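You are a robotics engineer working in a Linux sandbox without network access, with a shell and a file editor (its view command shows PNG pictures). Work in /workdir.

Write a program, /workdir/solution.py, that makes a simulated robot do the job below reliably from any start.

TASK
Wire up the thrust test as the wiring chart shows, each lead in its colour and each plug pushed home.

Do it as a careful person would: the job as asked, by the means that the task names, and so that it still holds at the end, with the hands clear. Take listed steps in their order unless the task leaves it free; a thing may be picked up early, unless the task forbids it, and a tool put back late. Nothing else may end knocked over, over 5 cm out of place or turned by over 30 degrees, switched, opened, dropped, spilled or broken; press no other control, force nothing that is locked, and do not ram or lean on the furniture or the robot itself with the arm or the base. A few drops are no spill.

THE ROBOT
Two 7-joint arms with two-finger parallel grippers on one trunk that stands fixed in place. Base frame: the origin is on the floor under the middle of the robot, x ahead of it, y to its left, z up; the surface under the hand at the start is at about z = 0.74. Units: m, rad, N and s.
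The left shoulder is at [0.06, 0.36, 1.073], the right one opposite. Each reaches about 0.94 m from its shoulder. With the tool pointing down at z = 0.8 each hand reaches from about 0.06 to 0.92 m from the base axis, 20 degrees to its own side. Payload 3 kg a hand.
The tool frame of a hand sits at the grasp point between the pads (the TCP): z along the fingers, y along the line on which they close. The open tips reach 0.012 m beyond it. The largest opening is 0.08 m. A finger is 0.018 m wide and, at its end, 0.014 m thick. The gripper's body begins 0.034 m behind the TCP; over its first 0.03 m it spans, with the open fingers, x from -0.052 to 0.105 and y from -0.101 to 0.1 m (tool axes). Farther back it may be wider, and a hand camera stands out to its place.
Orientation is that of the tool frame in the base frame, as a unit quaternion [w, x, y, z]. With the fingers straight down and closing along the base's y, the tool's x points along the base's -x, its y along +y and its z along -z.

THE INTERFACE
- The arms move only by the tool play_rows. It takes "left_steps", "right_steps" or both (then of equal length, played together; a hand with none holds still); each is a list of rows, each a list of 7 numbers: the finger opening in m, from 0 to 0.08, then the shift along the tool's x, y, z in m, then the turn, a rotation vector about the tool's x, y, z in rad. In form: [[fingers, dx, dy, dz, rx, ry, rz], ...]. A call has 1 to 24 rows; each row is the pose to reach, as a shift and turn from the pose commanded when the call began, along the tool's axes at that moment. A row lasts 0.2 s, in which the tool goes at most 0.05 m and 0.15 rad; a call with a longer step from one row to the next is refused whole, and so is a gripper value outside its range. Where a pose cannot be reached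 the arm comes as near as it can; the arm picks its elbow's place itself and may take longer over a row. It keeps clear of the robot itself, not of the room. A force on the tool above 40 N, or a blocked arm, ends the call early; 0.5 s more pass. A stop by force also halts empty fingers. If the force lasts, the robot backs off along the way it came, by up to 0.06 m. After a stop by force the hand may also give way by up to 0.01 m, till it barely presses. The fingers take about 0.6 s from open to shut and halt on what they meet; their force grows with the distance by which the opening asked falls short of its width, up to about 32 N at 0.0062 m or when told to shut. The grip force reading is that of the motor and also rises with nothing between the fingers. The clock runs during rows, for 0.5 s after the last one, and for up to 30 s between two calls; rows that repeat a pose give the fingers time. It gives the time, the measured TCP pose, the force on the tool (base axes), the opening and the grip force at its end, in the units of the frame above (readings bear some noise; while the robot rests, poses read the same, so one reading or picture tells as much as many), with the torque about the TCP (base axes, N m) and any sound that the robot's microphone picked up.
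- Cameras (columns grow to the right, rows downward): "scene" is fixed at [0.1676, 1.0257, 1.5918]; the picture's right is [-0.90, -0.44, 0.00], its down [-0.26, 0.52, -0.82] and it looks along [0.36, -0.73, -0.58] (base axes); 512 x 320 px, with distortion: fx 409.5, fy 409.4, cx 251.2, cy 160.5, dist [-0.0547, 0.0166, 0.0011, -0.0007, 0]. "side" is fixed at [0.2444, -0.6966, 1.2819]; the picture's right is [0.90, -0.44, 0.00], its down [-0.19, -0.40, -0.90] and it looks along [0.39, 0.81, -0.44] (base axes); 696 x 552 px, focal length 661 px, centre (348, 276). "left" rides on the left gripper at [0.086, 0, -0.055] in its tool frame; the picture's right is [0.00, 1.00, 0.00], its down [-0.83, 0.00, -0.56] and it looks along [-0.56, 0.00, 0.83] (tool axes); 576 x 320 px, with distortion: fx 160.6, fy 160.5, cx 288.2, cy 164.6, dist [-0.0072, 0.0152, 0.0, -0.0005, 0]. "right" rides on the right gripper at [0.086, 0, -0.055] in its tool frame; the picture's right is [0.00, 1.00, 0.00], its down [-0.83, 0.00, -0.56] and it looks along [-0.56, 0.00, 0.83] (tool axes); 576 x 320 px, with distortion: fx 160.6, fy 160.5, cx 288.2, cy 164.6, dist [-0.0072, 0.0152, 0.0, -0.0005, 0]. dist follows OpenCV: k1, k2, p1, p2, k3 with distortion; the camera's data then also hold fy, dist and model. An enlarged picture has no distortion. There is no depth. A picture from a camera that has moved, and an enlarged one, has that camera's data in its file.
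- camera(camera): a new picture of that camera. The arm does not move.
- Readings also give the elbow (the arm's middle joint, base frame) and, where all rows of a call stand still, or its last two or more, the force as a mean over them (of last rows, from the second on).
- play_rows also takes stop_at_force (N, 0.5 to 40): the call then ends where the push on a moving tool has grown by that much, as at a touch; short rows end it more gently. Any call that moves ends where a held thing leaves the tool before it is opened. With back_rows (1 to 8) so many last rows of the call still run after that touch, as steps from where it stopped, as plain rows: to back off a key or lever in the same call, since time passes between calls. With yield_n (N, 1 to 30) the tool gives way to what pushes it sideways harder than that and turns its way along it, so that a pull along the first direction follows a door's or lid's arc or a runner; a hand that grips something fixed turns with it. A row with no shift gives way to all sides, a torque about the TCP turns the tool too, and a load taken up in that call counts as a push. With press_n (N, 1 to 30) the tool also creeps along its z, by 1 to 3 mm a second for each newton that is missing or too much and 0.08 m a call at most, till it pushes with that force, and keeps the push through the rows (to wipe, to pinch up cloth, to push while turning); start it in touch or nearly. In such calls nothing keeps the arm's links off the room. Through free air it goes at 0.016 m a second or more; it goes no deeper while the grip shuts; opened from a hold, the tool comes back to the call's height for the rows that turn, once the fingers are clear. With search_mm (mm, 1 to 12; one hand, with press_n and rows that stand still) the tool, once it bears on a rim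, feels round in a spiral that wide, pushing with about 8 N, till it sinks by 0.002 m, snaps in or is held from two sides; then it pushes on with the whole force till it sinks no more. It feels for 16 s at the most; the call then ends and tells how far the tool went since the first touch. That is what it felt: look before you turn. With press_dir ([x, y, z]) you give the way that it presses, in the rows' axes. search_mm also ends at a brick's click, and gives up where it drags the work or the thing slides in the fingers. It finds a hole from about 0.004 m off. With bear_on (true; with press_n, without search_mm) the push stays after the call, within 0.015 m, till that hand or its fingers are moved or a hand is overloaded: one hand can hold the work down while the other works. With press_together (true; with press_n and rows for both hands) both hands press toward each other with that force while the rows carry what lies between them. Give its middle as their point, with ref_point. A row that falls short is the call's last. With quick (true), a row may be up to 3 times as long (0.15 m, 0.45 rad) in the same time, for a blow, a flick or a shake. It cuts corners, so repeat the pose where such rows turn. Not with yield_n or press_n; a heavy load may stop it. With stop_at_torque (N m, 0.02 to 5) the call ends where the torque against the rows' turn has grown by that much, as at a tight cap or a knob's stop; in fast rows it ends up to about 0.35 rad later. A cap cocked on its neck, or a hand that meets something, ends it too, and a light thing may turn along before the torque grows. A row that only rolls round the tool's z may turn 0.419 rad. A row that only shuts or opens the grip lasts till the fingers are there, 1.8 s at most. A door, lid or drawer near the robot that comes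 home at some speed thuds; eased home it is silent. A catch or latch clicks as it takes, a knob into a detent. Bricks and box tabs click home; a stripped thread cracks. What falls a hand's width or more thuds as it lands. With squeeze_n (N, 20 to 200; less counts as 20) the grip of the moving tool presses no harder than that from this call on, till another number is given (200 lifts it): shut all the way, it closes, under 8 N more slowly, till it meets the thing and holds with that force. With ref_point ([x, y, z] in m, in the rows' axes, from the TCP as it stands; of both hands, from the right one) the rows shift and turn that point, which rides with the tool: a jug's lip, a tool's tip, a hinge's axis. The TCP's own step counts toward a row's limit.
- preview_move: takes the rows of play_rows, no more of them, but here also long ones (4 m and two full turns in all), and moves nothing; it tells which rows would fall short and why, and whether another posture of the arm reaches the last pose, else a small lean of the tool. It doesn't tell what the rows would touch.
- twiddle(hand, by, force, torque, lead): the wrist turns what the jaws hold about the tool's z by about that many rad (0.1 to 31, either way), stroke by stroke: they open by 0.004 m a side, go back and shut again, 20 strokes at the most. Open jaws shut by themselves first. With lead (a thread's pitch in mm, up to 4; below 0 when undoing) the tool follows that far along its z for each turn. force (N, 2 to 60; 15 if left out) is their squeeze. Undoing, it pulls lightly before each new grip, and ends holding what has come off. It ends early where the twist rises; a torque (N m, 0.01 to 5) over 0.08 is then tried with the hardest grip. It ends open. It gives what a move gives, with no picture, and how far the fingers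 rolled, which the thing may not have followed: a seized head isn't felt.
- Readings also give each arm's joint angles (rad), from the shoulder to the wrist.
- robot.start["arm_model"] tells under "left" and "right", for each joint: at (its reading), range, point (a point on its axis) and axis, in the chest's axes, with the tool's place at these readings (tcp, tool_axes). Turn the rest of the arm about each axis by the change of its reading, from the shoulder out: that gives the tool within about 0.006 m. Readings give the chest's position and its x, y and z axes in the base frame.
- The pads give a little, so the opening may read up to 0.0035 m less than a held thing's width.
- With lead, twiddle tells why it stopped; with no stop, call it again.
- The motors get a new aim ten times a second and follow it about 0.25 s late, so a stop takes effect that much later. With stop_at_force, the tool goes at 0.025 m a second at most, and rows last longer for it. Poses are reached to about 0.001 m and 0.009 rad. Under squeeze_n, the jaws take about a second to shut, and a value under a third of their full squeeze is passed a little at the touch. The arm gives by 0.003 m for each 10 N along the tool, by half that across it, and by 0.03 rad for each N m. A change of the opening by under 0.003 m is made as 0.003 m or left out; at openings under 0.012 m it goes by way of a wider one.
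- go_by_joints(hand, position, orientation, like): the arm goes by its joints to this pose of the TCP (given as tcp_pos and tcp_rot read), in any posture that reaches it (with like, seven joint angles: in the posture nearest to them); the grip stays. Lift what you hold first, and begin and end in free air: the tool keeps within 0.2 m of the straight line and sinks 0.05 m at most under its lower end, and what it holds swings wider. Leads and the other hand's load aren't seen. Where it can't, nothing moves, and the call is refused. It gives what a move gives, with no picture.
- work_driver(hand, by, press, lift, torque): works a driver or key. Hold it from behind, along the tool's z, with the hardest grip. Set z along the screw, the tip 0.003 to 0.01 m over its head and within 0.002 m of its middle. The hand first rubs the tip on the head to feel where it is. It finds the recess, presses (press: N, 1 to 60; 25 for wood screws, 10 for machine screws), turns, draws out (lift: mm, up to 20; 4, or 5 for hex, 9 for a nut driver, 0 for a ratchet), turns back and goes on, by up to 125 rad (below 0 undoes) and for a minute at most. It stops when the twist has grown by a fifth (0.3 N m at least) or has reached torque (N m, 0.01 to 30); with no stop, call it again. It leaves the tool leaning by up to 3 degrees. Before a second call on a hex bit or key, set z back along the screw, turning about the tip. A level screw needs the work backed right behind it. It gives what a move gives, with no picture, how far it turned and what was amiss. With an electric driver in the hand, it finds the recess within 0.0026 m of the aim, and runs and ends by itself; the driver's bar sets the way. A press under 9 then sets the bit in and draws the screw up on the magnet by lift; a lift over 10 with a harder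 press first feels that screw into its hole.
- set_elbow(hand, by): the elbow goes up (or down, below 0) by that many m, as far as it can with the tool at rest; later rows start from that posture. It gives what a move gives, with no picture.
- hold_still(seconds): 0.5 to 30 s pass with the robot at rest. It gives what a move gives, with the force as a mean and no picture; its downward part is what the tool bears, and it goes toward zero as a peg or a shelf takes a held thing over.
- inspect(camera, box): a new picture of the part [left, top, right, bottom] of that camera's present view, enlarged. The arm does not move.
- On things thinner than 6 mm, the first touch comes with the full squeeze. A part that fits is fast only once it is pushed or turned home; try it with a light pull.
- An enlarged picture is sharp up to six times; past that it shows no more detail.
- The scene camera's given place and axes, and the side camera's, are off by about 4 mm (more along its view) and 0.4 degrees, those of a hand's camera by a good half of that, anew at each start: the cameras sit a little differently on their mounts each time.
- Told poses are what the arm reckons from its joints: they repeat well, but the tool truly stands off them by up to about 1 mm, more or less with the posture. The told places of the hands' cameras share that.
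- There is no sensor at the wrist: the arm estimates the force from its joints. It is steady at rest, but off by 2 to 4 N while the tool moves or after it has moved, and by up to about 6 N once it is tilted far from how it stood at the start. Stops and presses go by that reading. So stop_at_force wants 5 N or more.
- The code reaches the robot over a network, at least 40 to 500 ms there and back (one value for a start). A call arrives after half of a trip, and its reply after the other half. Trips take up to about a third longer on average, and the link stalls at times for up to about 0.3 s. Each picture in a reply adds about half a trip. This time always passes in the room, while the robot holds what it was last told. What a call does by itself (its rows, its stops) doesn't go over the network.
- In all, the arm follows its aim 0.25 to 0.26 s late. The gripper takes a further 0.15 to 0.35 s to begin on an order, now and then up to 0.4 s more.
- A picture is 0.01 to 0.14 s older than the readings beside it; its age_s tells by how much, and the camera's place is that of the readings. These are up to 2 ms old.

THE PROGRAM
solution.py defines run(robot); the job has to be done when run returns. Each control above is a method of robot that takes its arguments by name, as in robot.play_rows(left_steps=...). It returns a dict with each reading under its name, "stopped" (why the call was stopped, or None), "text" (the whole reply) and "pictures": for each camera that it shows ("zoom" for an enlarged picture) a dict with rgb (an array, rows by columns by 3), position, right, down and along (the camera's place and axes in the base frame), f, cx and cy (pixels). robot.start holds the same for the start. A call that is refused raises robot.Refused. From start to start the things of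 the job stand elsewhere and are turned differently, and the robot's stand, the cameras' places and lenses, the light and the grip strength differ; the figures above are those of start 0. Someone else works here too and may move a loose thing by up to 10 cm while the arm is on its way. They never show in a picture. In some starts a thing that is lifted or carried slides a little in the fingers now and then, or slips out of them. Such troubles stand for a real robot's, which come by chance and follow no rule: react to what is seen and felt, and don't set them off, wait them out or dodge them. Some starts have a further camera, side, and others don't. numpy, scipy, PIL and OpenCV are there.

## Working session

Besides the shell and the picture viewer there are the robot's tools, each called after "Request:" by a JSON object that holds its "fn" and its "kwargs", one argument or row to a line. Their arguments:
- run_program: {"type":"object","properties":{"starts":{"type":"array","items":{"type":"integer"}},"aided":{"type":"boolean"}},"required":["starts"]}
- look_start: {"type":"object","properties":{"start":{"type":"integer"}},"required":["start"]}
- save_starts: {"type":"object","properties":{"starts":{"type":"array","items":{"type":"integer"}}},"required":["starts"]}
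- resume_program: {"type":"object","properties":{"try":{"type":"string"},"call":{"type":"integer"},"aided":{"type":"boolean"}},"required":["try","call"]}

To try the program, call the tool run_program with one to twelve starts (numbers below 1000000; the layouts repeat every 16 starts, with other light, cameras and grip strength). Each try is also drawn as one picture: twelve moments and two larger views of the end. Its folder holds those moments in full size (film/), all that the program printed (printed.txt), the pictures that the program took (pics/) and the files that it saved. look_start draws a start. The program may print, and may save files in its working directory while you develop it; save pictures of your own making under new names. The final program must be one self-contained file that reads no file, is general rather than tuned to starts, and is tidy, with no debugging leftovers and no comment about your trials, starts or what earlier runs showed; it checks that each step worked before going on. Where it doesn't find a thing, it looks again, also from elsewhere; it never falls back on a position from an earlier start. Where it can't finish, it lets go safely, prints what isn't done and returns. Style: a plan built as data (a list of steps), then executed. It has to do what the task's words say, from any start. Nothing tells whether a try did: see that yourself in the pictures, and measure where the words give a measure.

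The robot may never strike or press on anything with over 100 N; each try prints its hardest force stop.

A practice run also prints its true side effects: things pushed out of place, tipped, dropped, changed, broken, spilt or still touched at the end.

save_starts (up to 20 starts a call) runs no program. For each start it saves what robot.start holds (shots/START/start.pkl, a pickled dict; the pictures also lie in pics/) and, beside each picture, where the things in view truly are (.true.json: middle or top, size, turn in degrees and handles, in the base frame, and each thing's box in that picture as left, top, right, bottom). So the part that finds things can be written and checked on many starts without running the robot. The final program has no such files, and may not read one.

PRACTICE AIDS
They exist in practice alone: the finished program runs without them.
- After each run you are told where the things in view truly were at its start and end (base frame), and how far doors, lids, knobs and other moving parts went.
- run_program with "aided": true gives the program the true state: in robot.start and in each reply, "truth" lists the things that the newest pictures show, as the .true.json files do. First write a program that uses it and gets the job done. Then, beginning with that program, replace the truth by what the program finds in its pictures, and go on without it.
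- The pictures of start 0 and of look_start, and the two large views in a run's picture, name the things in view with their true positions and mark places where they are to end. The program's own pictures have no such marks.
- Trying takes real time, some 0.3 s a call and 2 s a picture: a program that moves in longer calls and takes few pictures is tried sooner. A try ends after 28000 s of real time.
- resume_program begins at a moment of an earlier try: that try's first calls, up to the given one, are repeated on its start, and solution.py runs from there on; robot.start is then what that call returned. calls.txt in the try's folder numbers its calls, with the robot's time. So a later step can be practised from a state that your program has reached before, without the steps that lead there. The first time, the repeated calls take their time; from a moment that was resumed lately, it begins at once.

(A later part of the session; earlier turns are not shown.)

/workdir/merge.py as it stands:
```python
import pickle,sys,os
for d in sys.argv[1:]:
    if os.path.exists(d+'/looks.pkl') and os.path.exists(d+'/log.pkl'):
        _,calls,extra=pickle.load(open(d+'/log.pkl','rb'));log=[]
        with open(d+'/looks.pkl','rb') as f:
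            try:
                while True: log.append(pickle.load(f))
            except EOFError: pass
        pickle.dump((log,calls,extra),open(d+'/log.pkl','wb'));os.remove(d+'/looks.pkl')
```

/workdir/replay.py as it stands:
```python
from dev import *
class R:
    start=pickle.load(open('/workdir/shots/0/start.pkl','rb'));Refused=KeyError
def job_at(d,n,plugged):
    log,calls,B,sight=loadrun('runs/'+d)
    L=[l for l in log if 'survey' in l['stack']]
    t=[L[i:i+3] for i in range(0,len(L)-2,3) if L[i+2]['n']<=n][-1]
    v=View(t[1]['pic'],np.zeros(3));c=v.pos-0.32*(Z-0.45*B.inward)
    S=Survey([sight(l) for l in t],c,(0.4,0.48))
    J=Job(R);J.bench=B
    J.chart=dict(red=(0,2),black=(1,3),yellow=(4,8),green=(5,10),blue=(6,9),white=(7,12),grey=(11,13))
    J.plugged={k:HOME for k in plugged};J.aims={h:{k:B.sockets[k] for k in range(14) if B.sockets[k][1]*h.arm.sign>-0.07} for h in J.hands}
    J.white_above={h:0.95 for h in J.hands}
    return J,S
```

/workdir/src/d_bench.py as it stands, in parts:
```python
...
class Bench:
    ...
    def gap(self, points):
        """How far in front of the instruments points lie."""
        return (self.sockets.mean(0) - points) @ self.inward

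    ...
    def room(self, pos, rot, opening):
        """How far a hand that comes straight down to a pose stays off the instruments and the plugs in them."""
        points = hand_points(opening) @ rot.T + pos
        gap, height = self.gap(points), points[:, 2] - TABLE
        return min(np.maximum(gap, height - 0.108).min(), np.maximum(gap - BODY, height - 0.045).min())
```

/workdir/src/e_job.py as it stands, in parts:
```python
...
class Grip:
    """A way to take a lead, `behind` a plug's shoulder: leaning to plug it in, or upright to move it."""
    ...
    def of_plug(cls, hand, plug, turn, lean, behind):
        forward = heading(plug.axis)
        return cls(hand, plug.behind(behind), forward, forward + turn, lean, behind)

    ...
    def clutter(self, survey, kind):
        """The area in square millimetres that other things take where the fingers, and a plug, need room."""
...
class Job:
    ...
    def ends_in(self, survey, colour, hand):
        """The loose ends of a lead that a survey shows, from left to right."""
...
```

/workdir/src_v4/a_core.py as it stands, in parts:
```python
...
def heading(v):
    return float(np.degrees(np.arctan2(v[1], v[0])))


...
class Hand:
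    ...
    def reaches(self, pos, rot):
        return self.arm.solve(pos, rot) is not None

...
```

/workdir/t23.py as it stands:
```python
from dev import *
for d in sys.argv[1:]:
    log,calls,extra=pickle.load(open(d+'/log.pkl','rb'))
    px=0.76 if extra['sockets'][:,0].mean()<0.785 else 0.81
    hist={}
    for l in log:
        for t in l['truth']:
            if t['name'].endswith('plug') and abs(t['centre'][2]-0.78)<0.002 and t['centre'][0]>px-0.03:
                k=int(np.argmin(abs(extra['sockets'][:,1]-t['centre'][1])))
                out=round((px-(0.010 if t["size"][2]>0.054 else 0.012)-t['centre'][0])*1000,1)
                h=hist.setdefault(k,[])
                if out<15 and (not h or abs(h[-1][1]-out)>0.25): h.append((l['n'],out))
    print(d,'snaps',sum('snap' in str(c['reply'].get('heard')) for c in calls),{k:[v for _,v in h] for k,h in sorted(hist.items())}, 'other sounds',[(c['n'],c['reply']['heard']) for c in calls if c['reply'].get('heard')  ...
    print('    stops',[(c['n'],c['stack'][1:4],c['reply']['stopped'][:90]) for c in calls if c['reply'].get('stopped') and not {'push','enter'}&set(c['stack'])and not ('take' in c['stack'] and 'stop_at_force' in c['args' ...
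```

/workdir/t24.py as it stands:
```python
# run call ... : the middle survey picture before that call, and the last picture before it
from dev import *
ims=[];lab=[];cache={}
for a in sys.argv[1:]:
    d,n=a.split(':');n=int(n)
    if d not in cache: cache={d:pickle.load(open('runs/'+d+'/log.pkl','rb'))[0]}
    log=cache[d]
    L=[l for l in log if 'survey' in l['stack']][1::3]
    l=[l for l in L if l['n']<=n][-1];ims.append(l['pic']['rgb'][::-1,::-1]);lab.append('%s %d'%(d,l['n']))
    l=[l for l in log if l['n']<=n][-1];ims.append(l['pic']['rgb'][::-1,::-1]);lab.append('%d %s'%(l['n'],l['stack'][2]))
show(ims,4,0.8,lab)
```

```bash
cd /workdir && python3 merge.py runs/017_* && python3 t23.py runs/017_* | cut -c1-900; grep -n "" runs/017_start36/notes.txt | sed -n 40,220p | cut -c1-200
```

```text
runs/017_start24 snaps 14 {0: [0.0], 1: [0.0], 2: [0.0], 3: [0.0], 4: [0.0], 5: [0.0], 7: [0.0], 8: [0.0], 10: [0.0], 12: [0.0]} other sounds []
    stops []
runs/017_start30 snaps 14 {0: [0.0], 1: [0.0], 2: [0.0], 3: [0.0], 4: [0.0], 5: [0.0], 7: [0.0], 8: [0.0], 10: [0.0], 12: [0.0]} other sounds []
    stops [(394, ['go', 'lay_down', 'rearrange'], 'stopped in row 1 (right hand): the force on the tool changed by as much as was asked; the ')]
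runs/017_start31 snaps 14 {0: [0.0], 1: [0.0], 2: [0.0], 3: [0.0], 4: [0.0], 5: [0.0], 7: [0.0], 8: [0.0], 10: [0.0], 12: [1.0]} other sounds []
    stops []
runs/017_start33 snaps 14 {0: [0.0], 1: [0.0], 2: [0.0], 3: [0.0], 4: [0.0], 5: [0.0], 7: [0.0], 8: [0.0], 10: [0.0], 12: [0.0]} other sounds []
    stops []
runs/017_start34 snaps 14 {0: [0.0], 1: [0.0], 2: [0.0], 3: [0.0], 4: [0.0], 5: [1.0, 0.0], 7: [5.0, 0.0], 8: [0.0], 10: [0.0], 12: [4.0, 0.0]} other sounds []
    stops [(807, ['go', 'carry', 'rearrange'], 'stopped in row 3 (left hand): the force on the tool changed by as much as was asked; the c')]
runs/017_start36 snaps 13 {0: [0.0], 1: [0.0], 2: [0.0], 3: [0.0], 4: [0.0], 5: [0.0], 7: [0.0], 8: [0.0], 10: [0.0], 12: [0.0]} other sounds []
    stops [(620, ['go', 'carry', 'rearrange'], 'stopped in row 4 (right hand): the force on the tool changed by as much as was asked; the ')]
40:[287 510s]    rearrange behind 0.017 clutter 0 cost 0.05 by [-0.12  -0.188 -0.008] turn -3 -> gap 0.180 left -0.314 yaw 0
41:[292 518s]    close 0.60
42:[307 552s] white -> 7: gap 0.162 left -0.065 yaw 22 z 0.748 clutter 9.0
43:[312 558s]    close 0.82
44:[317 572s]    lean 22.1 hold [-15.2   0.   17. ] fingers 6.7
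45:[320 582s]    touch 6.5 [-0.  0.  0.] 
46:[321 585s]    push 4.2 [-1. -0.  1.]  True
47:[322 588s]    push 0.4 [-20.  -3.   3.] snap False
48:[323 590s]    push -5.6 [-27.  -3.   4.] snap False
49:[333 606s] white -> 12: gap 0.191 left -0.309 yaw -65 z 0.749 clutter 0.0
50:[338 614s]    close 0.71
51:[343 630s]    lean 21.2 hold [-16.2   0.   13.7] fingers 9.8
52:[346 640s]    touch 5.8 [-0.  2. -1.] 
53:[347 643s]    push 3.1 [-18.   1.   3.]  False
54:[348 645s]    push 0.3 [-38.  -0.   8.] snap False
55:[358 662s] yellow -> 8: gap 0.167 left -0.037 yaw -2 z 0.745 clutter 0.0
56:[363 670s]    close 0.72
57:[368 683s]    lean 22.4 hold [-15.9   0.   15.2] fingers 7.5
58:[371 694s]    touch 6.9 [ 1.  1. -0.] 
59:[372 696s]    push 1.5 [-15.  -3.   4.] snap False
60:[373 699s]    push -0.0 [-30.  -5.   6.] snap False
61:[383 713s] yellow -> 4: gap 0.166 left 0.037 yaw 74 z 0.745 clutter 0.0
62:[383 713s]    rearrange behind 0.017 clutter 0 cost 0.05 by [ 0.033  0.    -0.005] turn -113 -> gap 0.120 left 0.021 yaw 0
63:[388 722s]    close 0.69
64:[403 752s] yellow -> 4: gap 0.115 left 0.023 yaw 5 z 0.745 clutter 0.0
65:[409 764s]    close 0.80
66:[415 785s] EXP drop yellow 4
67:[417 790s] Setback: dropped on purpose.
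68:[421 797s] EXP hide yellow
69:[425 801s]    seat yellow out 10.8 share 0.09 [0.03, 0.03, 0.09, 0.09, 0.09]
70:[429 806s]    seat yellow out 15.4 share 0.16 [0.03, 0.03, 0.12, 0.12, 0.16]
71:[433 809s]    seat yellow out 11.1 share 0.16 [0.0, 0.09, 0.09, 0.16, 0.12]
72:[437 812s]    seat yellow out 13.1 share 0.06 [0.03, 0.0, 0.03, 0.06, 0.03]
73:[441 815s]    seat yellow out 12.7 share 0.19 [0.03, 0.03, 0.09, 0.19, 0.09]
74:[447 822s]    rearrange behind 0.066 clutter 0 cost 0.99 by [-0.063 -0.017 -0.005] turn 0 -> gap 0.096 left 0.105 yaw 34
75:[451 835s] Setback: the fingers closed to 4.9 mm at the yellow lead.
76:[461 847s] yellow -> 4: gap 0.043 left 0.097 yaw 9 z 0.747 clutter 0.0
77:[461 847s]    rearrange behind 0.050 clutter 0 cost 0.46 by [-0.039 -0.009 -0.005] turn 0 -> gap 0.082 left 0.089 yaw 9
78:[477 878s] yellow -> 4: gap 0.084 left 0.095 yaw 20 z 0.746 clutter 0.0
79:[482 885s]    close 0.80
80:[487 900s]    lean 22.2 hold [-16.1   0.   14.8] fingers 7.0
81:[490 910s]    touch 4.7 [ 1. -1.  1.] 
82:[491 913s]    push 0.6 [-9. -0.  5.] snap False
83:[492 914s]    push 0.5 [-16.   2.   7.] snap False
84:[503 933s] blue -> 6: gap 0.119 left -0.230 yaw -50 z 0.743 clutter 96.75
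85:[503 933s]    rearrange behind 0.050 clutter 14 cost 1.01 by [-0.105  0.076 -0.007] turn 25 -> gap 0.208 left -0.140 yaw -26
86:[506 944s] Setback: the hand met something on its way down to the blue lead.
87:[513 953s] blue -> 6: gap 0.123 left -0.239 yaw -63 z 0.746 clutter 198.0
88:[513 953s]    rearrange behind 0.090 clutter 0 cost 0.87 by [-0.093  0.09  -0.007] turn 20 -> gap 0.189 left -0.131 yaw -43
89:[529 988s] blue -> 6: gap 0.211 left -0.102 yaw -118 z 0.747 clutter 0.0
90:[535 999s]    close 0.70
91:[541 1017s]    lean 23.1 hold [-15.9   0.   15.3] fingers 7.6
92:[544 1027s]    touch 9.3 [ 2. -1.  0.] 
93:[545 1030s]    push 7.5 [-1. -1.  1.]  True
94:[546 1033s]    push 5.2 [-0. -0.  2.]  True
95:[547 1036s]    push 0.2 [-26.   6.   8.] snap False
96:[551 1045s] EXP hide blue
97:[556 1054s]    seat blue out 0.0 share 0.00 [0.0, 0.0, 0.0, 0.0, 0.0]
98:[560 1058s]    seat blue out 0.0 share 0.00 [0.0, 0.0, 0.0, 0.0, 0.0]
99:[564 1062s]    seat blue out 0.0 share 0.00 [0.0, 0.0, 0.0, 0.0, 0.0]
100:[568 1065s]    seat blue out 0.0 share 0.00 [0.0, 0.0, 0.0, 0.0, 0.0]
101:[572 1069s]    seat blue out 0.0 share 0.00 [0.0, 0.0, 0.0, 0.0, 0.0]
102:[578 1075s] Setback: the blue lead cannot be taken anywhere.
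103:[584 1083s] blue -> 9: gap 0.157 left -0.143 yaw -129 z 0.746 clutter 0.006591796875
104:[590 1096s]    close 0.71
105:[597 1122s] EXP drop blue 9
106:[599 1126s] Setback: dropped on purpose.
107:[609 1140s] blue -> 9: gap 0.053 left -0.139 yaw 28 z 0.749 clutter 0.3076171875
108:[609 1140s] Setback: the blue lead cannot be taken anywhere.
109:[615 1147s] blue -> 9: gap 0.054 left -0.139 yaw 29 z 0.749 clutter 0.0
110:[615 1147s]    rearrange behind 0.138 clutter 92 cost 3.63 by [ 0.014  0.037 -0.012] turn -19 -> gap 0.061 left -0.114 yaw 10
111:[631 1178s] blue -> 9: gap 0.047 left -0.135 yaw 23 z 0.749 clutter 0.0
112:[631 1178s] Setback: the blue lead cannot be taken anywhere.
113:[637 1187s] blue -> 9: gap 0.048 left -0.135 yaw 23 z 0.750 clutter 0.015380859375
114:[637 1187s] Setback: the blue lead cannot be taken anywhere.
115:[644 1198s] black -> 3: gap 0.169 left 0.298 yaw 2 z 0.745 clutter 0.0
116:[649 1205s]    close 0.71
117:[655 1227s] EXP drop black 3
118:[657 1231s] Setback: dropped on purpose.
119:[667 1246s] black -> 3: gap 0.069 left 0.162 yaw -11 z 0.745 clutter 0.0
120:[672 1254s]    close 0.76
121:[677 1269s]    lean 23.3 hold [-15.8   0.   15.4] fingers 6.7
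122:[680 1280s]    touch 5.1 [0. 0. 1.] 
123:[681 1282s]    push 4.0 [-18.   3.   6.]  False
124:[682 1285s]    push -1.4 [-33.   5.   8.] snap False
125:[692 1299s] black -> 1: gap 0.169 left 0.360 yaw 81 z 0.747 clutter 0.0
126:[692 1299s]    rearrange behind 0.017 clutter 0 cost 0.01 by [ 0.035 -0.035 -0.007] turn -121 -> gap 0.120 left 0.308 yaw 0
127:[697 1307s]    close 0.72
128:[712 1336s] black -> 1: gap 0.120 left 0.303 yaw 3 z 0.745 clutter 0.0
129:[717 1342s]    close 0.69
130:[722 1357s]    lean 23.3 hold [-16.    0.   14.9] fingers 5.8
131:[725 1367s]    touch 7.2 [ 0. -1.  2.] 
132:[726 1369s]    push 5.2 [-1.  0.  1.]  True
133:[727 1372s]    push 2.0 [-22.   3.   9.]  False
134:[728 1375s]    push -1.9 [-0.  1.  3.] snap True
135:[736 1386s]    seat black out -1.3 share 0.94 [0.94, 0.47, 0.19, 0.06, 0.03]
136:[741 1397s]    push 1.2 [-10.   1.   4.]  False
137:[742 1399s]    push 1.1 [-32.   3.  12.]  False
138:[750 1411s]    seat black out -0.7 share 0.91 [0.91, 0.34, 0.16, 0.16, 0.06]
139:[756 1417s] red -> 0: gap 0.161 left 0.130 yaw -4 z 0.747 clutter 0.32080078125
140:[761 1424s]    close 0.56
141:[766 1443s]    lean 22.3 hold [-15.9   0.   15.4] fingers 5.6
142:[769 1452s]    touch 15.7 [0. 0. 2.] 
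143:[770 1464s]    search [-0.9 -0.1 -0.7] [-1.  1.  2.] snap True
144:[771 1466s]    push -0.8 [-7.  1.  4.] snap False
145:[772 1467s]    push -1.3 [-14.   0.   6.] snap False
146:[782 1482s] red -> 2: gap 0.195 left 0.119 yaw -84 z 0.748 clutter 0.0
147:[787 1490s]    close 0.66
148:[792 1507s]    lean 26.0 hold [-16.   0.  15.] fingers 6.3
149:[795 1518s]    touch 5.5 [2. 0. 1.] 
150:[796 1520s]    push 2.1 [-14.   2.   4.]  False
151:[797 1522s]    push -1.7 [-26.   3.   7.] snap False
152:[807 1537s] green -> 10: gap 0.158 left 0.194 yaw -1 z 0.746 clutter 0.0
153:[813 1549s]    close 0.79
154:[818 1574s]    lean 22.1 hold [-15.7   0.   15.8] fingers 8.3
155:[821 1584s]    touch 6.4 [1. 1. 0.] 
156:[822 1587s]    push 1.1 [-13.  -1.   4.] snap False
157:[823 1589s]    push 0.7 [-33.  -2.   8.] snap False
158:[827 1597s] EXP hide green
159:[832 1606s]    seat green out 0.0 share 0.00 [0.0, 0.0, 0.0, 0.0, 0.0]
160:[836 1608s]    seat green out 0.0 share 0.00 [0.0, 0.0, 0.0, 0.0, 0.0]
161:[840 1612s]    seat green out 0.0 share 0.00 [0.0, 0.0, 0.0, 0.0, 0.0]
162:[844 1617s]    seat green out 0.0 share 0.00 [0.0, 0.0, 0.0, 0.0, 0.0]
163:[848 1621s]    seat green out 0.0 share 0.00 [0.0, 0.0, 0.0, 0.0, 0.0]
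164:[855 1635s]    rearrange behind 0.050 clutter 0 cost 0.78 by [-0.039 -0.052 -0.003] turn -48 -> gap 0.205 left 0.021 yaw 90
165:[871 1667s] green -> 5: gap 0.196 left 0.038 yaw 90 z 0.746 clutter 0.0
166:[871 1667s]    rearrange behind 0.017 clutter 0 cost 0.06 by [-0.001  0.017 -0.006] turn -129 -> gap 0.180 left 0.038 yaw 0
167:[876 1676s]    close 0.78
168:[878 1680s] Setback: the hand met something on its way down to the green lead.
169:[885 1690s] green -> 5: gap 0.197 left 0.038 yaw 90 z 0.747 clutter 0.0
170:[885 1690s]    rearrange behind 0.027 clutter 0 cost 0.12 by [-0.01   0.027 -0.007] turn -129 -> gap 0.180 left 0.038 yaw 0
171:[890 1699s]    close 0.80
172:[906 1730s] green -> 5: gap 0.178 left 0.038 yaw 9 z 0.746 clutter 0.0
173:[912 1741s]    close 0.80
174:[918 1760s] EXP drop green 5
175:[920 1764s] Setback: dropped on purpose.
176:[930 1778s] green -> 5: gap 0.069 left 0.048 yaw -18 z 0.749 clutter 6.767578125
177:[935 1784s]    close 0.64
178:[940 1800s]    lean 30.0 hold [-15.6   0.   15.7] fingers 7.2
179:[943 1810s]    touch 4.5 [-1.  1.  2.] 
180:[944 1813s]    push 1.2 [-11.   3.   4.]  False
181:[945 1815s]    push -0.9 [-28.   6.   6.] snap False
182:[953 1827s]    seat red out -0.7 share 0.91 [0.91, 0.78, 0.28, 0.16, 0.06]
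183:[957 1830s]    seat black out -1.0 share 0.91 [0.91, 0.34, 0.22, 0.19, 0.12]
184:[961 1833s]    seat red out -0.1 share 0.91 [0.91, 0.84, 0.19, 0.12, 0.12]
185:[965 1836s]    seat black out -1.0 share 0.91 [0.91, 0.44, 0.19, 0.16, 0.12]
186:[969 1840s]    seat yellow out 0.3 share 0.59 [0.59, 0.56, 0.28, 0.06, 0.06]
187:[973 1844s]    seat green out 0.4 share 0.59 [0.53, 0.59, 0.25, 0.22, 0.09]
188:[977 1847s]    seat blue out 0.3 share 0.66 [0.66, 0.66, 0.22, 0.09, 0.03]
189:[982 1858s]    seat pale out -0.2 share 0.84 [0.84, 0.75, 0.22, 0.16, 0.03]
190:[986 1861s]    seat yellow out 0.1 share 0.50 [0.5, 0.44, 0.25, 0.19, 0.09]
191:[990 1865s]    seat green out 0.0 share 0.53 [0.53, 0.5, 0.25, 0.09, 0.06]
192:[994 1868s]    seat pale out -0.6 share 0.97 [0.97, 0.91, 0.16, 0.06, 0.09]
193:[998 1871s]    seat pale out -0.6 share 0.84 [0.84, 0.56, 0.16, 0.16, 0.12]
194:[1002 1874s]    seat pale out -0.5 share 0.97 [0.97, 0.78, 0.28, 0.12, 0.09]
195:[1008 1881s] blue -> 9: gap 0.048 left -0.135 yaw 23 z 0.750 clutter 236.25
196:[1008 1881s] Setback: the blue lead cannot be taken anywhere.
197:[1014 1889s] blue -> 9: gap 0.048 left -0.135 yaw 23 z 0.749 clutter 198.177978515625
198:[1014 1889s] Setback: the blue lead cannot be taken anywhere.
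199:[1020 1897s] blue -> 9: gap 0.048 left -0.135 yaw 23 z 0.750 clutter 263.25
200:[1020 1897s] Setback: the blue lead cannot be taken anywhere.
201:[1026 1904s] blue -> 9: gap 0.049 left -0.135 yaw 23 z 0.751 clutter 207.0
202:[1026 1904s] Setback: the blue lead cannot be taken anywhere.
203:[1032 1913s] blue -> 9: gap 0.049 left -0.135 yaw 23 z 0.750 clutter 218.766357421875
204:[1032 1913s] Setback: the blue lead cannot be taken anywhere.
205:[1038 1920s] blue -> 9: gap 0.048 left -0.135 yaw 23 z 0.750 clutter 243.0
206:[1038 1920s] Setback: the blue lead cannot be taken anywhere.
207:[1044 1929s] blue -> 9: gap 0.048 left -0.135 yaw 23 z 0.750 clutter 265.5
208:[1044 1929s] Setback: the blue lead cannot be taken anywhere.
209:[1050 1937s] blue -> 9: gap 0.048 left -0.135 yaw 23 z 0.750 clutter 180.0
210:[1050 1937s] Setback: the blue lead cannot be taken anywhere.
211:[1056 1945s] blue -> 9: gap 0.048 left -0.135 yaw 23 z 0.750 clutter 256.5
212:[1056 1945s] Setback: the blue lead cannot be taken anywhere.
213:[1062 1953s] blue -> 9: gap 0.048 left -0.135 yaw 23 z 0.750 clutter 198.3076171875
214:[1062 1953s] Setback: the blue lead cannot be taken anywhere.
215:[1068 1960s] blue -> 9: gap 0.048 left -0.135 yaw 23 z 0.750 clutter 200.25
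216:[1068 1960s] Setback: the blue lead cannot be taken anywhere.
217:[1074 1968s] blue -> 9: gap 0.048 left -0.134 yaw 23 z 0.749 clutter 236.25
218:[1074 1968s] Setback: the blue lead cannot be taken anywhere.
219:[1075 1974s] Not done: the blue plug is not home in stand V.
```

View /workdir/runs/017_start36/film.png

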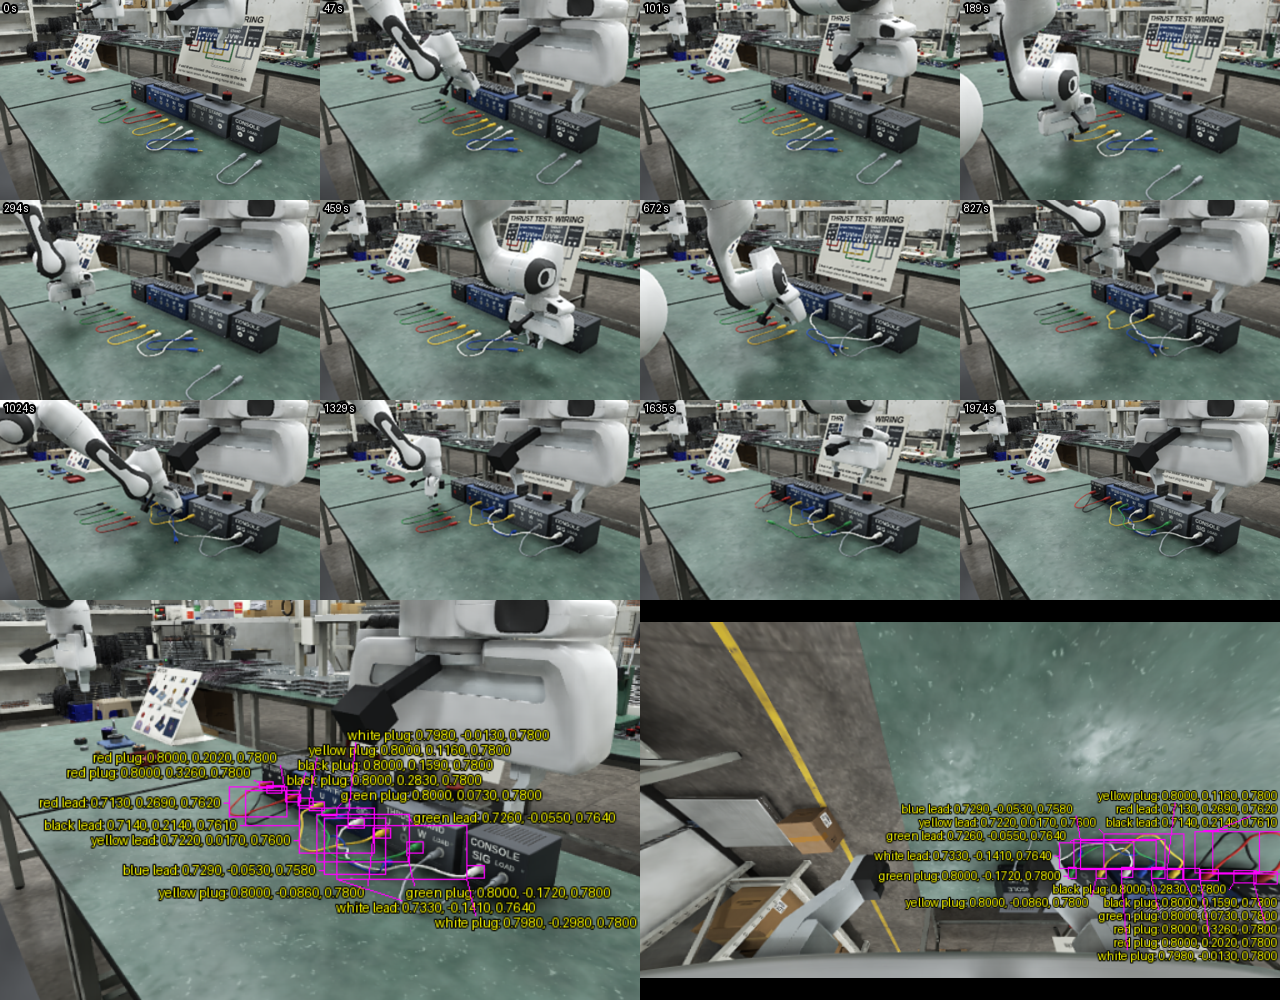

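View /workdir/runs/017_start34/film.png

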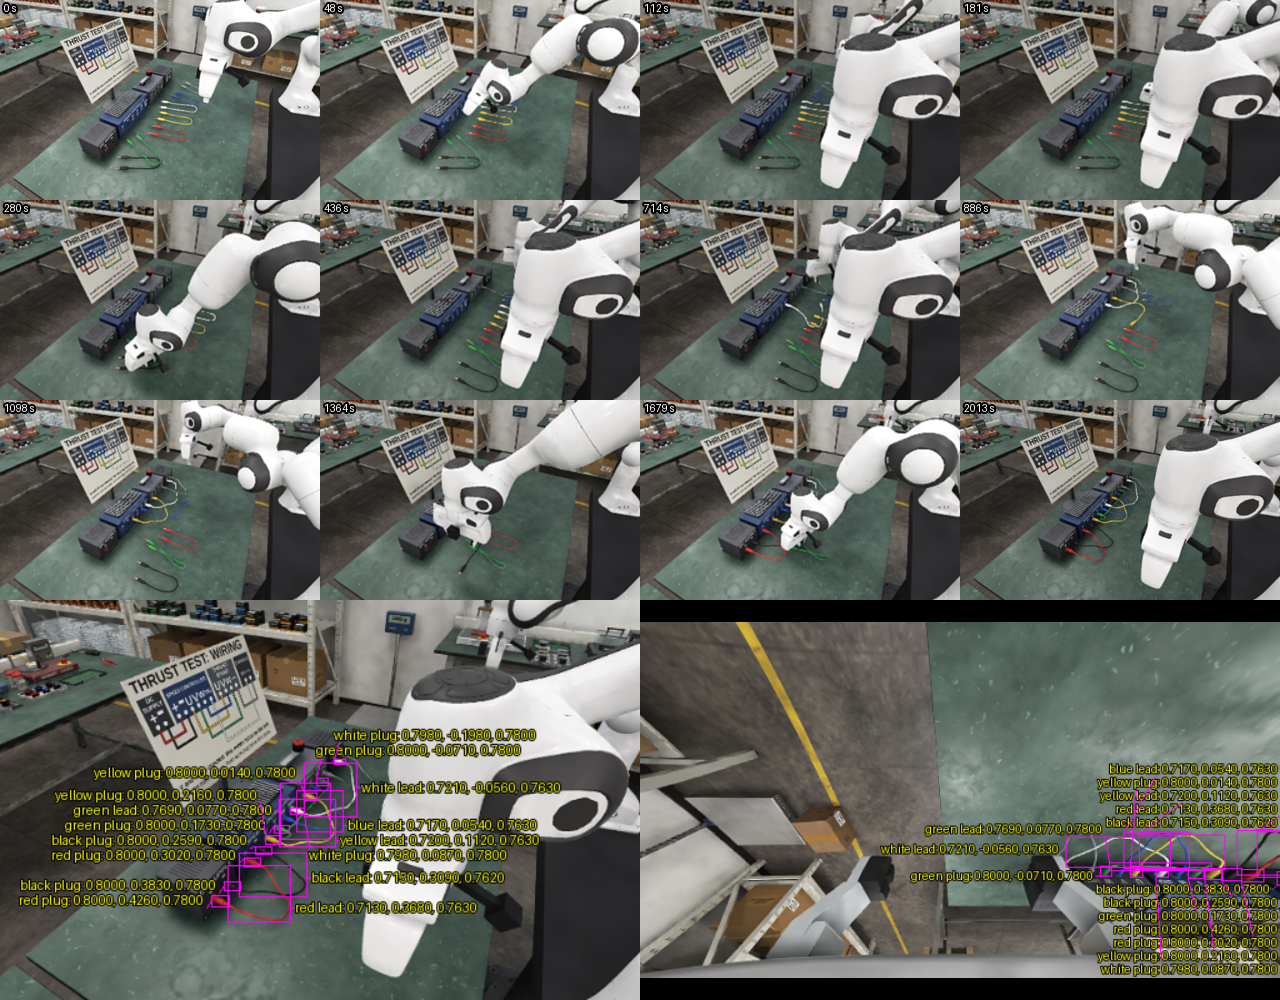

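```bash
cd /workdir && python3 t24.py 017_start36:609 017_start36:615 017_start36:631 017_start36:1008 017_start36:578 017_start34:807; cat t30.py t31.py t28.py
```

```text
import pickle,sys,numpy as np
for d in sys.argv[1:]:
    log,calls,_=pickle.load(open(d+'/log.pkl','rb'))
    for i,c in enumerate(calls):
        r=c['reply']
        if ('lay_down' in c['stack'] and r.get('stopped')) or (r.get('heard') and r['heard']!='snap'):
            s='left' if 'left_steps' in c['args'] else 'right'
            p=calls[i-1]['reply']
            print(d[-7:],c['n'],c['stack'][1:4],'from z',p[s+'_tcp_pos'][2],'to',r[s+'_tcp_pos'][2],'f',p[s+'_ft_force'],r[s+'_ft_force'],'w',r[s+'_grip_width'],r.get('heard'))
from replay import *
class Stop(Exception): pass
def take(*a): raise Stop
for d,n in(('016_start24',906),('016_start22',852),('016_start22',730)):
    J,S=job_at(d,n,[k for k in range(14) if k!=5]);B=J.bench;J.take=take
    J.lengths['green']=0.29
    end=J.ends_in(S,'green',J.left)[0];t0=time.time()
    try: J.rearrange(S,'green',end,5)
    except Stop: print(time.time()-t0)
from dev import *
import resource
ims=[]
for a in sys.argv[1:]:
    d,n=a.split(':');n=int(n)
    log,calls,B,sight=loadrun('runs/'+d)
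    L=[l for l in log if 'survey' in l['stack']]
    t=[L[i:i+3] for i in range(0,len(L)-2,3) if L[i+2]['n']<=n][-1]
    v=View(t[1]['pic'],np.zeros(3));c=v.pos-0.32*(Z-0.45*B.inward)
    t0=time.time();ss=[sight(l) for l in t];t1=time.time()
    S=Survey(ss,c,(0.4,0.48));t2=time.time()
    print(a,round(t1-t0,2),round(t2-t1,2),{k:len(v) for k,v in S.plugs.items()},max((cv2.blur(v[l],(5,5))>0.55).sum() for v in S.volumes.values() for l in range(1,12,2)))
    for k,P in S.plugs.items():
        for p in P:
            if B.gap(p.shoulder)>0.02:
                cl=[round(Grip.of_plug(None,p,0,le,b).clutter(S,k)) for le,b in((22,0.017),(0,0.017),(0,0.006),(0,0.027),(0,-0.012))]
                if max(cl)>0: print('   ',k,round(B.gap(p.shoulder),3),round(B.left(p.shoulder),3),cl)
    im=mapimg(S,2);im[cv2.resize(S.pins,None,fx=2,fy=2)>0.5]=(255,0,255);ims.append(im[::-1,::-1])
show(ims,3,1)
print(resource.getrusage(resource.RUSAGE_SELF).ru_maxrss/1000)
```

View /workdir/v/a.png

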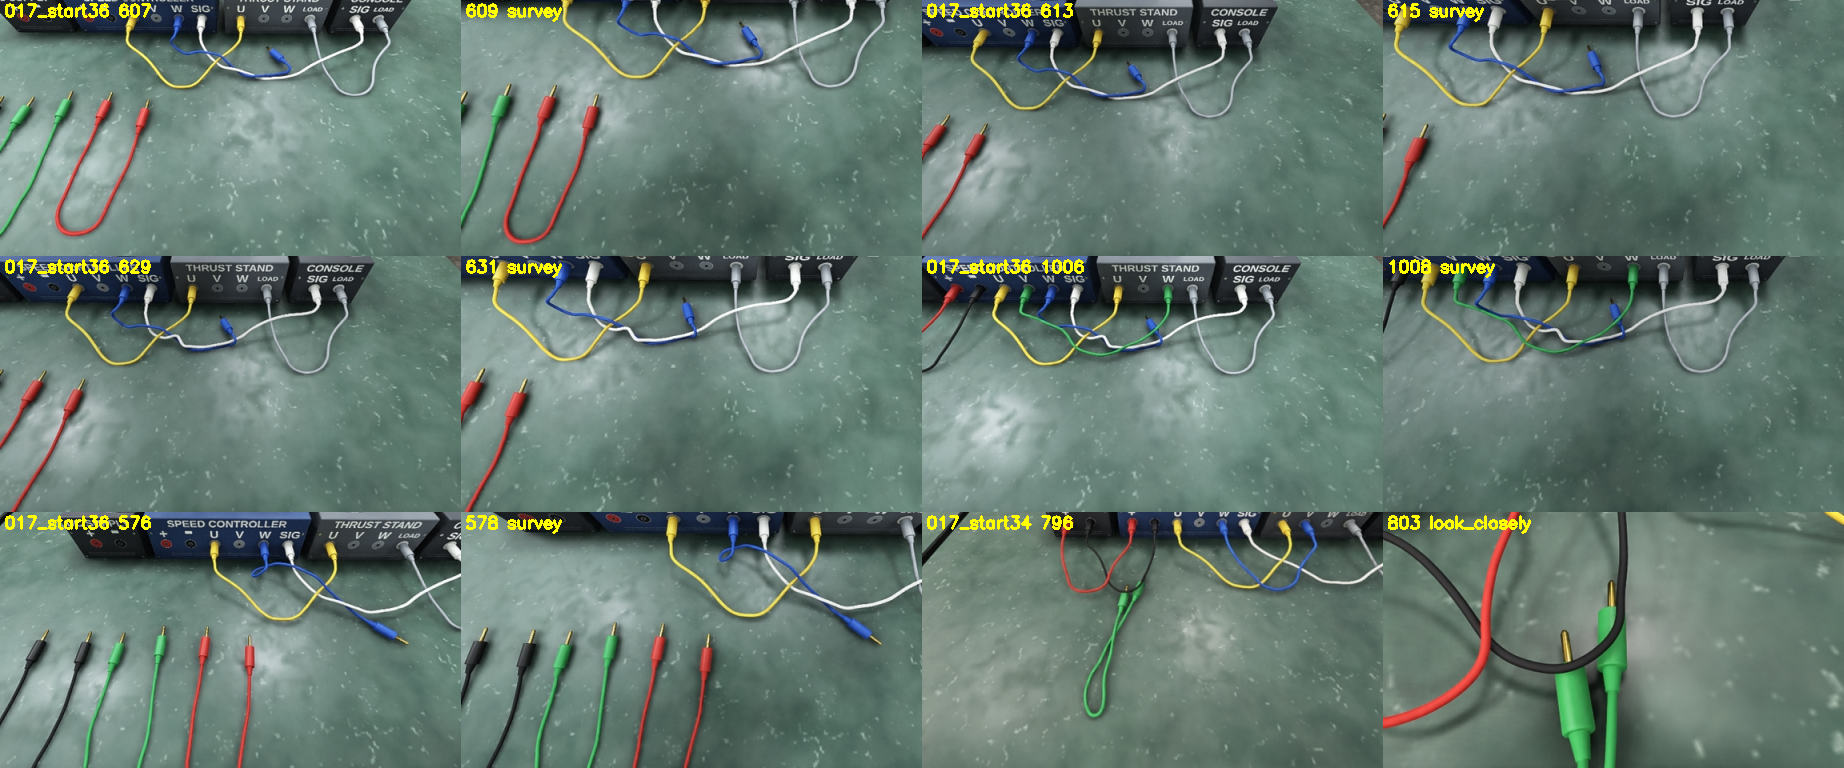

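```bash
cd /workdir && cat > t36.py <<'EOF'
from replay import *
for d,n,col,sock,plugged in(('017_start36',609,'blue',9,[4,8,7,12,11,13,6]),('017_start36',631,'blue',9,[4,8,7,12,11,13,6]),('016_start24',906,'green',5,[k for k in range(14) if k!=5])):
    J,S=job_at(d,n,plugged);B=J.bench
    end=J.ends_in(S,col,J.right)[0];p=end.plug
    print(d,n,'gap',B.gap(p.shoulder).round(3),'yaw',round(heading(p.axis)),'cable',len(end.cable))
    for hand in J.hands:
      for turn,lean,behind in((0,22,0.017),(-12,22,0.017),(12,22,0.017),(0,18,0.017),(0,0,0.017),(180,0,0.017),(0,0,0.027),(180,0,0.027),(0,0,0.006)):
        g=Grip.of_plug(hand,p,turn,lean,behind)
        print('  ',hand.side,turn,lean,behind,'clutter',round(g.clutter(S,col)),'room',round(B.room(g.pos,g.rot,g.opening),4),'reach',hand.reaches(g.pos,g.rot))
EOF
python3 t36.py; grep -h "pale" runs/017_*/notes.txt | grep -v seat | cut -c1-80; for s in 24 30 31 33 34; do grep Setback runs/017_start$s/notes.txt | grep -v purpose | cut -c1-120; echo; done
```

```text
017_start36 609 gap 0.053 yaw 28 cable 62
   left 0 22 0.017 clutter 0 room 0.011 reach False
   left -12 22 0.017 clutter 0 room 0.011 reach False
   left 12 22 0.017 clutter 0 room -0.0028 reach False
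   left 0 18 0.017 clutter 0 room 0.0099 reach False
   left 0 0 0.017 clutter 0 room -0.0055 reach False
   left 180 0 0.017 clutter 0 room -0.0264 reach False
   left 0 0 0.027 clutter 0 room 0.0031 reach False
   left 180 0 0.027 clutter 0 room -0.0231 reach False
   left 0 0 0.006 clutter 0 room -0.0151 reach False
   right 0 22 0.017 clutter 0 room 0.011 reach True
   right -12 22 0.017 clutter 0 room 0.011 reach True
   right 12 22 0.017 clutter 0 room -0.0028 reach True
   right 0 18 0.017 clutter 0 room 0.0099 reach True
   right 0 0 0.017 clutter 0 room -0.0055 reach True
   right 180 0 0.017 clutter 0 room -0.0264 reach True
   right 0 0 0.027 clutter 0 room 0.0031 reach True
   right 180 0 0.027 clutter 0 room -0.0231 reach True
   right 0 0 0.006 clutter 0 room -0.0151 reach True
017_start36 631 gap 0.047 yaw 23 cable 59
   left 0 22 0.017 clutter 0 room 0.011 reach False
   left -12 22 0.017 clutter 0 room 0.011 reach False
   left 12 22 0.017 clutter 0 room -0.0016 reach False
   left 0 18 0.017 clutter 0 room 0.0099 reach False
   left 0 0 0.017 clutter 0 room -0.0039 reach False
   left 180 0 0.017 clutter 0 room -0.0336 reach False
   left 0 0 0.027 clutter 0 room 0.0051 reach False
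   left 180 0 0.027 clutter 0 room -0.0246 reach False
   left 0 0 0.006 clutter 0 room -0.0138 reach False
   right 0 22 0.017 clutter 0 room 0.011 reach True
   right -12 22 0.017 clutter 0 room 0.011 reach True
   right 12 22 0.017 clutter 0 room -0.0016 reach True
   right 0 18 0.017 clutter 0 room 0.0099 reach True
   right 0 0 0.017 clutter 0 room -0.0039 reach True
   right 180 0 0.017 clutter 0 room -0.0336 reach True
   right 0 0 0.027 clutter 0 room 0.0051 reach True
   right 180 0 0.027 clutter 0 room -0.0246 reach True
   right 0 0 0.006 clutter 0 room -0.0138 reach True
016_start24 906 gap 0.045 yaw -30 cable 84
   left 0 22 0.017 clutter 257 room 0.0019 reach True
   left -12 22 0.017 clutter 214 room -0.0142 reach True
   left 12 22 0.017 clutter 263 room 0.011 reach True
   left 0 18 0.017 clutter 257 room -0.002 reach True
   left 0 0 0.017 clutter 218 room -0.0181 reach True
   left 180 0 0.017 clutter 218 room -0.0339 reach True
   left 0 0 0.027 clutter 115 room -0.0094 reach True
   left 180 0 0.027 clutter 115 room -0.0252 reach True
   left 0 0 0.006 clutter 227 room -0.0276 reach True
   right 0 22 0.017 clutter 257 room 0.0019 reach True
   right -12 22 0.017 clutter 214 room -0.0142 reach True
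   right 12 22 0.017 clutter 263 room 0.011 reach True
   right 0 18 0.017 clutter 257 room -0.002 reach True
   right 0 0 0.017 clutter 218 room -0.0181 reach True
   right 180 0 0.017 clutter 218 room -0.0339 reach True
   right 0 0 0.027 clutter 115 room -0.0094 reach True
   right 180 0 0.027 clutter 115 room -0.0252 reach True
   right 0 0 0.006 clutter 227 room -0.0276 reach True
[69 100s]    pale left [3.26]
[69 100s]    pale right [2.99 3.27 3.28 2.92]
[75 110s]    pale [-0.1  -0.12  0.18  0.24] 3.11
[107 178s]    pale [ 0.15  0.14 -0.14 -0.17] 3.11
[189 348s]    pale [ 0.13 -0.14  0.18] 3.11
[248 449s]    pale [-0.11 -0.13  0.15] 3.11
[269 491s]    pale [-0.12 -0.13  0.19] 3.11
[69 76s]    pale left [3.29 3.29]
[69 76s]    pale right [3.2  3.21 2.93 2.95]
[75 83s]    pale [ 0.22 -0.12  0.15] 3.08
[107 140s]    pale [ 0.22  0.2  -0.09] 3.08
[189 286s]    pale [-0.21  0.09  0.15] 3.08
[214 327s]    pale [-0.2   0.13] 3.08
[269 405s]    pale [-0.21 -0.2   0.16] 3.08
[292 447s]    pale [-0.09 -0.1   0.2 ] 3.08
[69 84s]    pale left [3.21 3.22]
[69 84s]    pale right [2.86 2.86 3.31 3.33]
[75 92s]    pale [-0.14  0.24  0.27 -0.13] 3.09
[107 153s]    pale [ 0.16  0.15 -0.16 -0.15] 3.09
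[179 284s]    pale [ 0.22 -0.13  0.34] 3.09
[193 308s]    pale [-0.12  0.18 -0.15  0.23] 3.09
[209 335s]    pale [ 0.17 -0.11  0.15 -0.12] 3.09
[232 375s]    pale [-0.1  -0.12  0.2   0.21] 3.09
[258 423s]    pale [-0.1  -0.12  0.19] 3.09
[272 443s]    pale [-0.12 -0.15  0.18] 3.09
[288 475s]    pale [-0.2  -0.23  0.17] 3.09
[304 508s]    pale [-0.13  0.15] 3.09
[318 526s]    pale [0.12] 3.09
[332 543s]    pale [-0.16  0.14] 3.09
[352 581s]    pale [ 0.26 -0.13 -0.14] 3.09
[69 74s]    pale left [3.36 3.34]
[69 74s]    pale right [3.24 3.3  2.91 2.8 ]
[75 82s]    pale [ 0.17  0.27 -0.11] 3.06
[107 140s]    pale [ 0.18  0.2  -0.18] 3.06
[169 241s]    pale [ 0.16  0.12 -0.28] 3.06
[192 280s]    pale [ 0.36 -0.2   0.22 -0.22] 3.06
[208 306s]    pale [ 0.19 -0.28  0.17 -0.3 ] 3.06
[233 347s]    pale [-0.21 -0.22  0.21] 3.06
[254 382s]    pale [-0.19  0.24 -0.19] 3.06
[69 97s]    pale left [3.19 3.19]
[69 97s]    pale right [2.88 3.12 3.12 2.84]
[75 106s]    pale [-0.12  0.22  0.16] 2.99
[107 171s]    pale [ 0.15 -0.1   0.16] 2.99
[189 336s]    pale [-0.13  0.16  0.09] 2.99
[235 429s]    pale [-0.12  0.16] 2.99
[255 467s]    pale [ 0.16 -0.16 -0.15] 2.99
[278 517s]    pale [-0.12  0.2  -0.12] 2.99
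[294 551s]    pale [-0.13  0.2 ] 2.99
[69 95s]    pale left [3.31 3.31]
[69 95s]    pale right [3.27 3.25 2.94 2.95]
[75 103s]    pale [ 0.17  0.2  -0.05] 3.1
[97 143s]    pale [ 0.08  0.08 -0.19] 3.1
[179 306s]    pale [-0.07  0.17  0.18] 3.1
[202 347s]    pale [ 0.26 -0.1  -0.09  0.18] 3.1
[228 399s]    pale [-0.09  0.14] 3.1
[248 438s]    pale [-0.07  0.18] 3.1
[238 433s] Setback: the fingers closed to 12.0 mm at the grey lead.
[346 646s] Setback: the fingers closed to 4.8 mm at the white lead.
[434 836s] Setback: the hand met something on its way down to the yellow lead.
[486 927s] Setback: the fingers closed to 6.0 mm at the yellow lead.
[686 1343s] Setback: the fingers closed to 5.6 mm at the black lead.

[259 394s] Setback: the fingers closed to 6.1 mm at the grey lead.
[497 835s] Setback: the fingers closed to 12.2 mm at the yellow lead.

[186 298s] Setback: the hand met something on its way down to the grey lead.
[265 435s] Setback: the hand met something on its way down to the grey lead.
[311 519s] Setback: the hand met something on its way down to the grey lead.
[325 536s] Setback: the hand met something on its way down to the grey lead.
[624 1140s] Setback: the hand met something on its way down to the blue lead.
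[696 1257s] Setback: the fingers closed to 6.1 mm at the blue lead.

[481 795s] Setback: the fingers closed to 5.5 mm at the yellow lead.
[664 1123s] Setback: the fingers closed to 5.3 mm at the black lead.

[461 899s] Setback: the fingers closed to 6.0 mm at the yellow lead.
[659 1342s] Setback: the fingers closed to 12.0 mm at the black lead.
[763 1545s] Setback: the fingers closed to 12.0 mm at the red lead.
```

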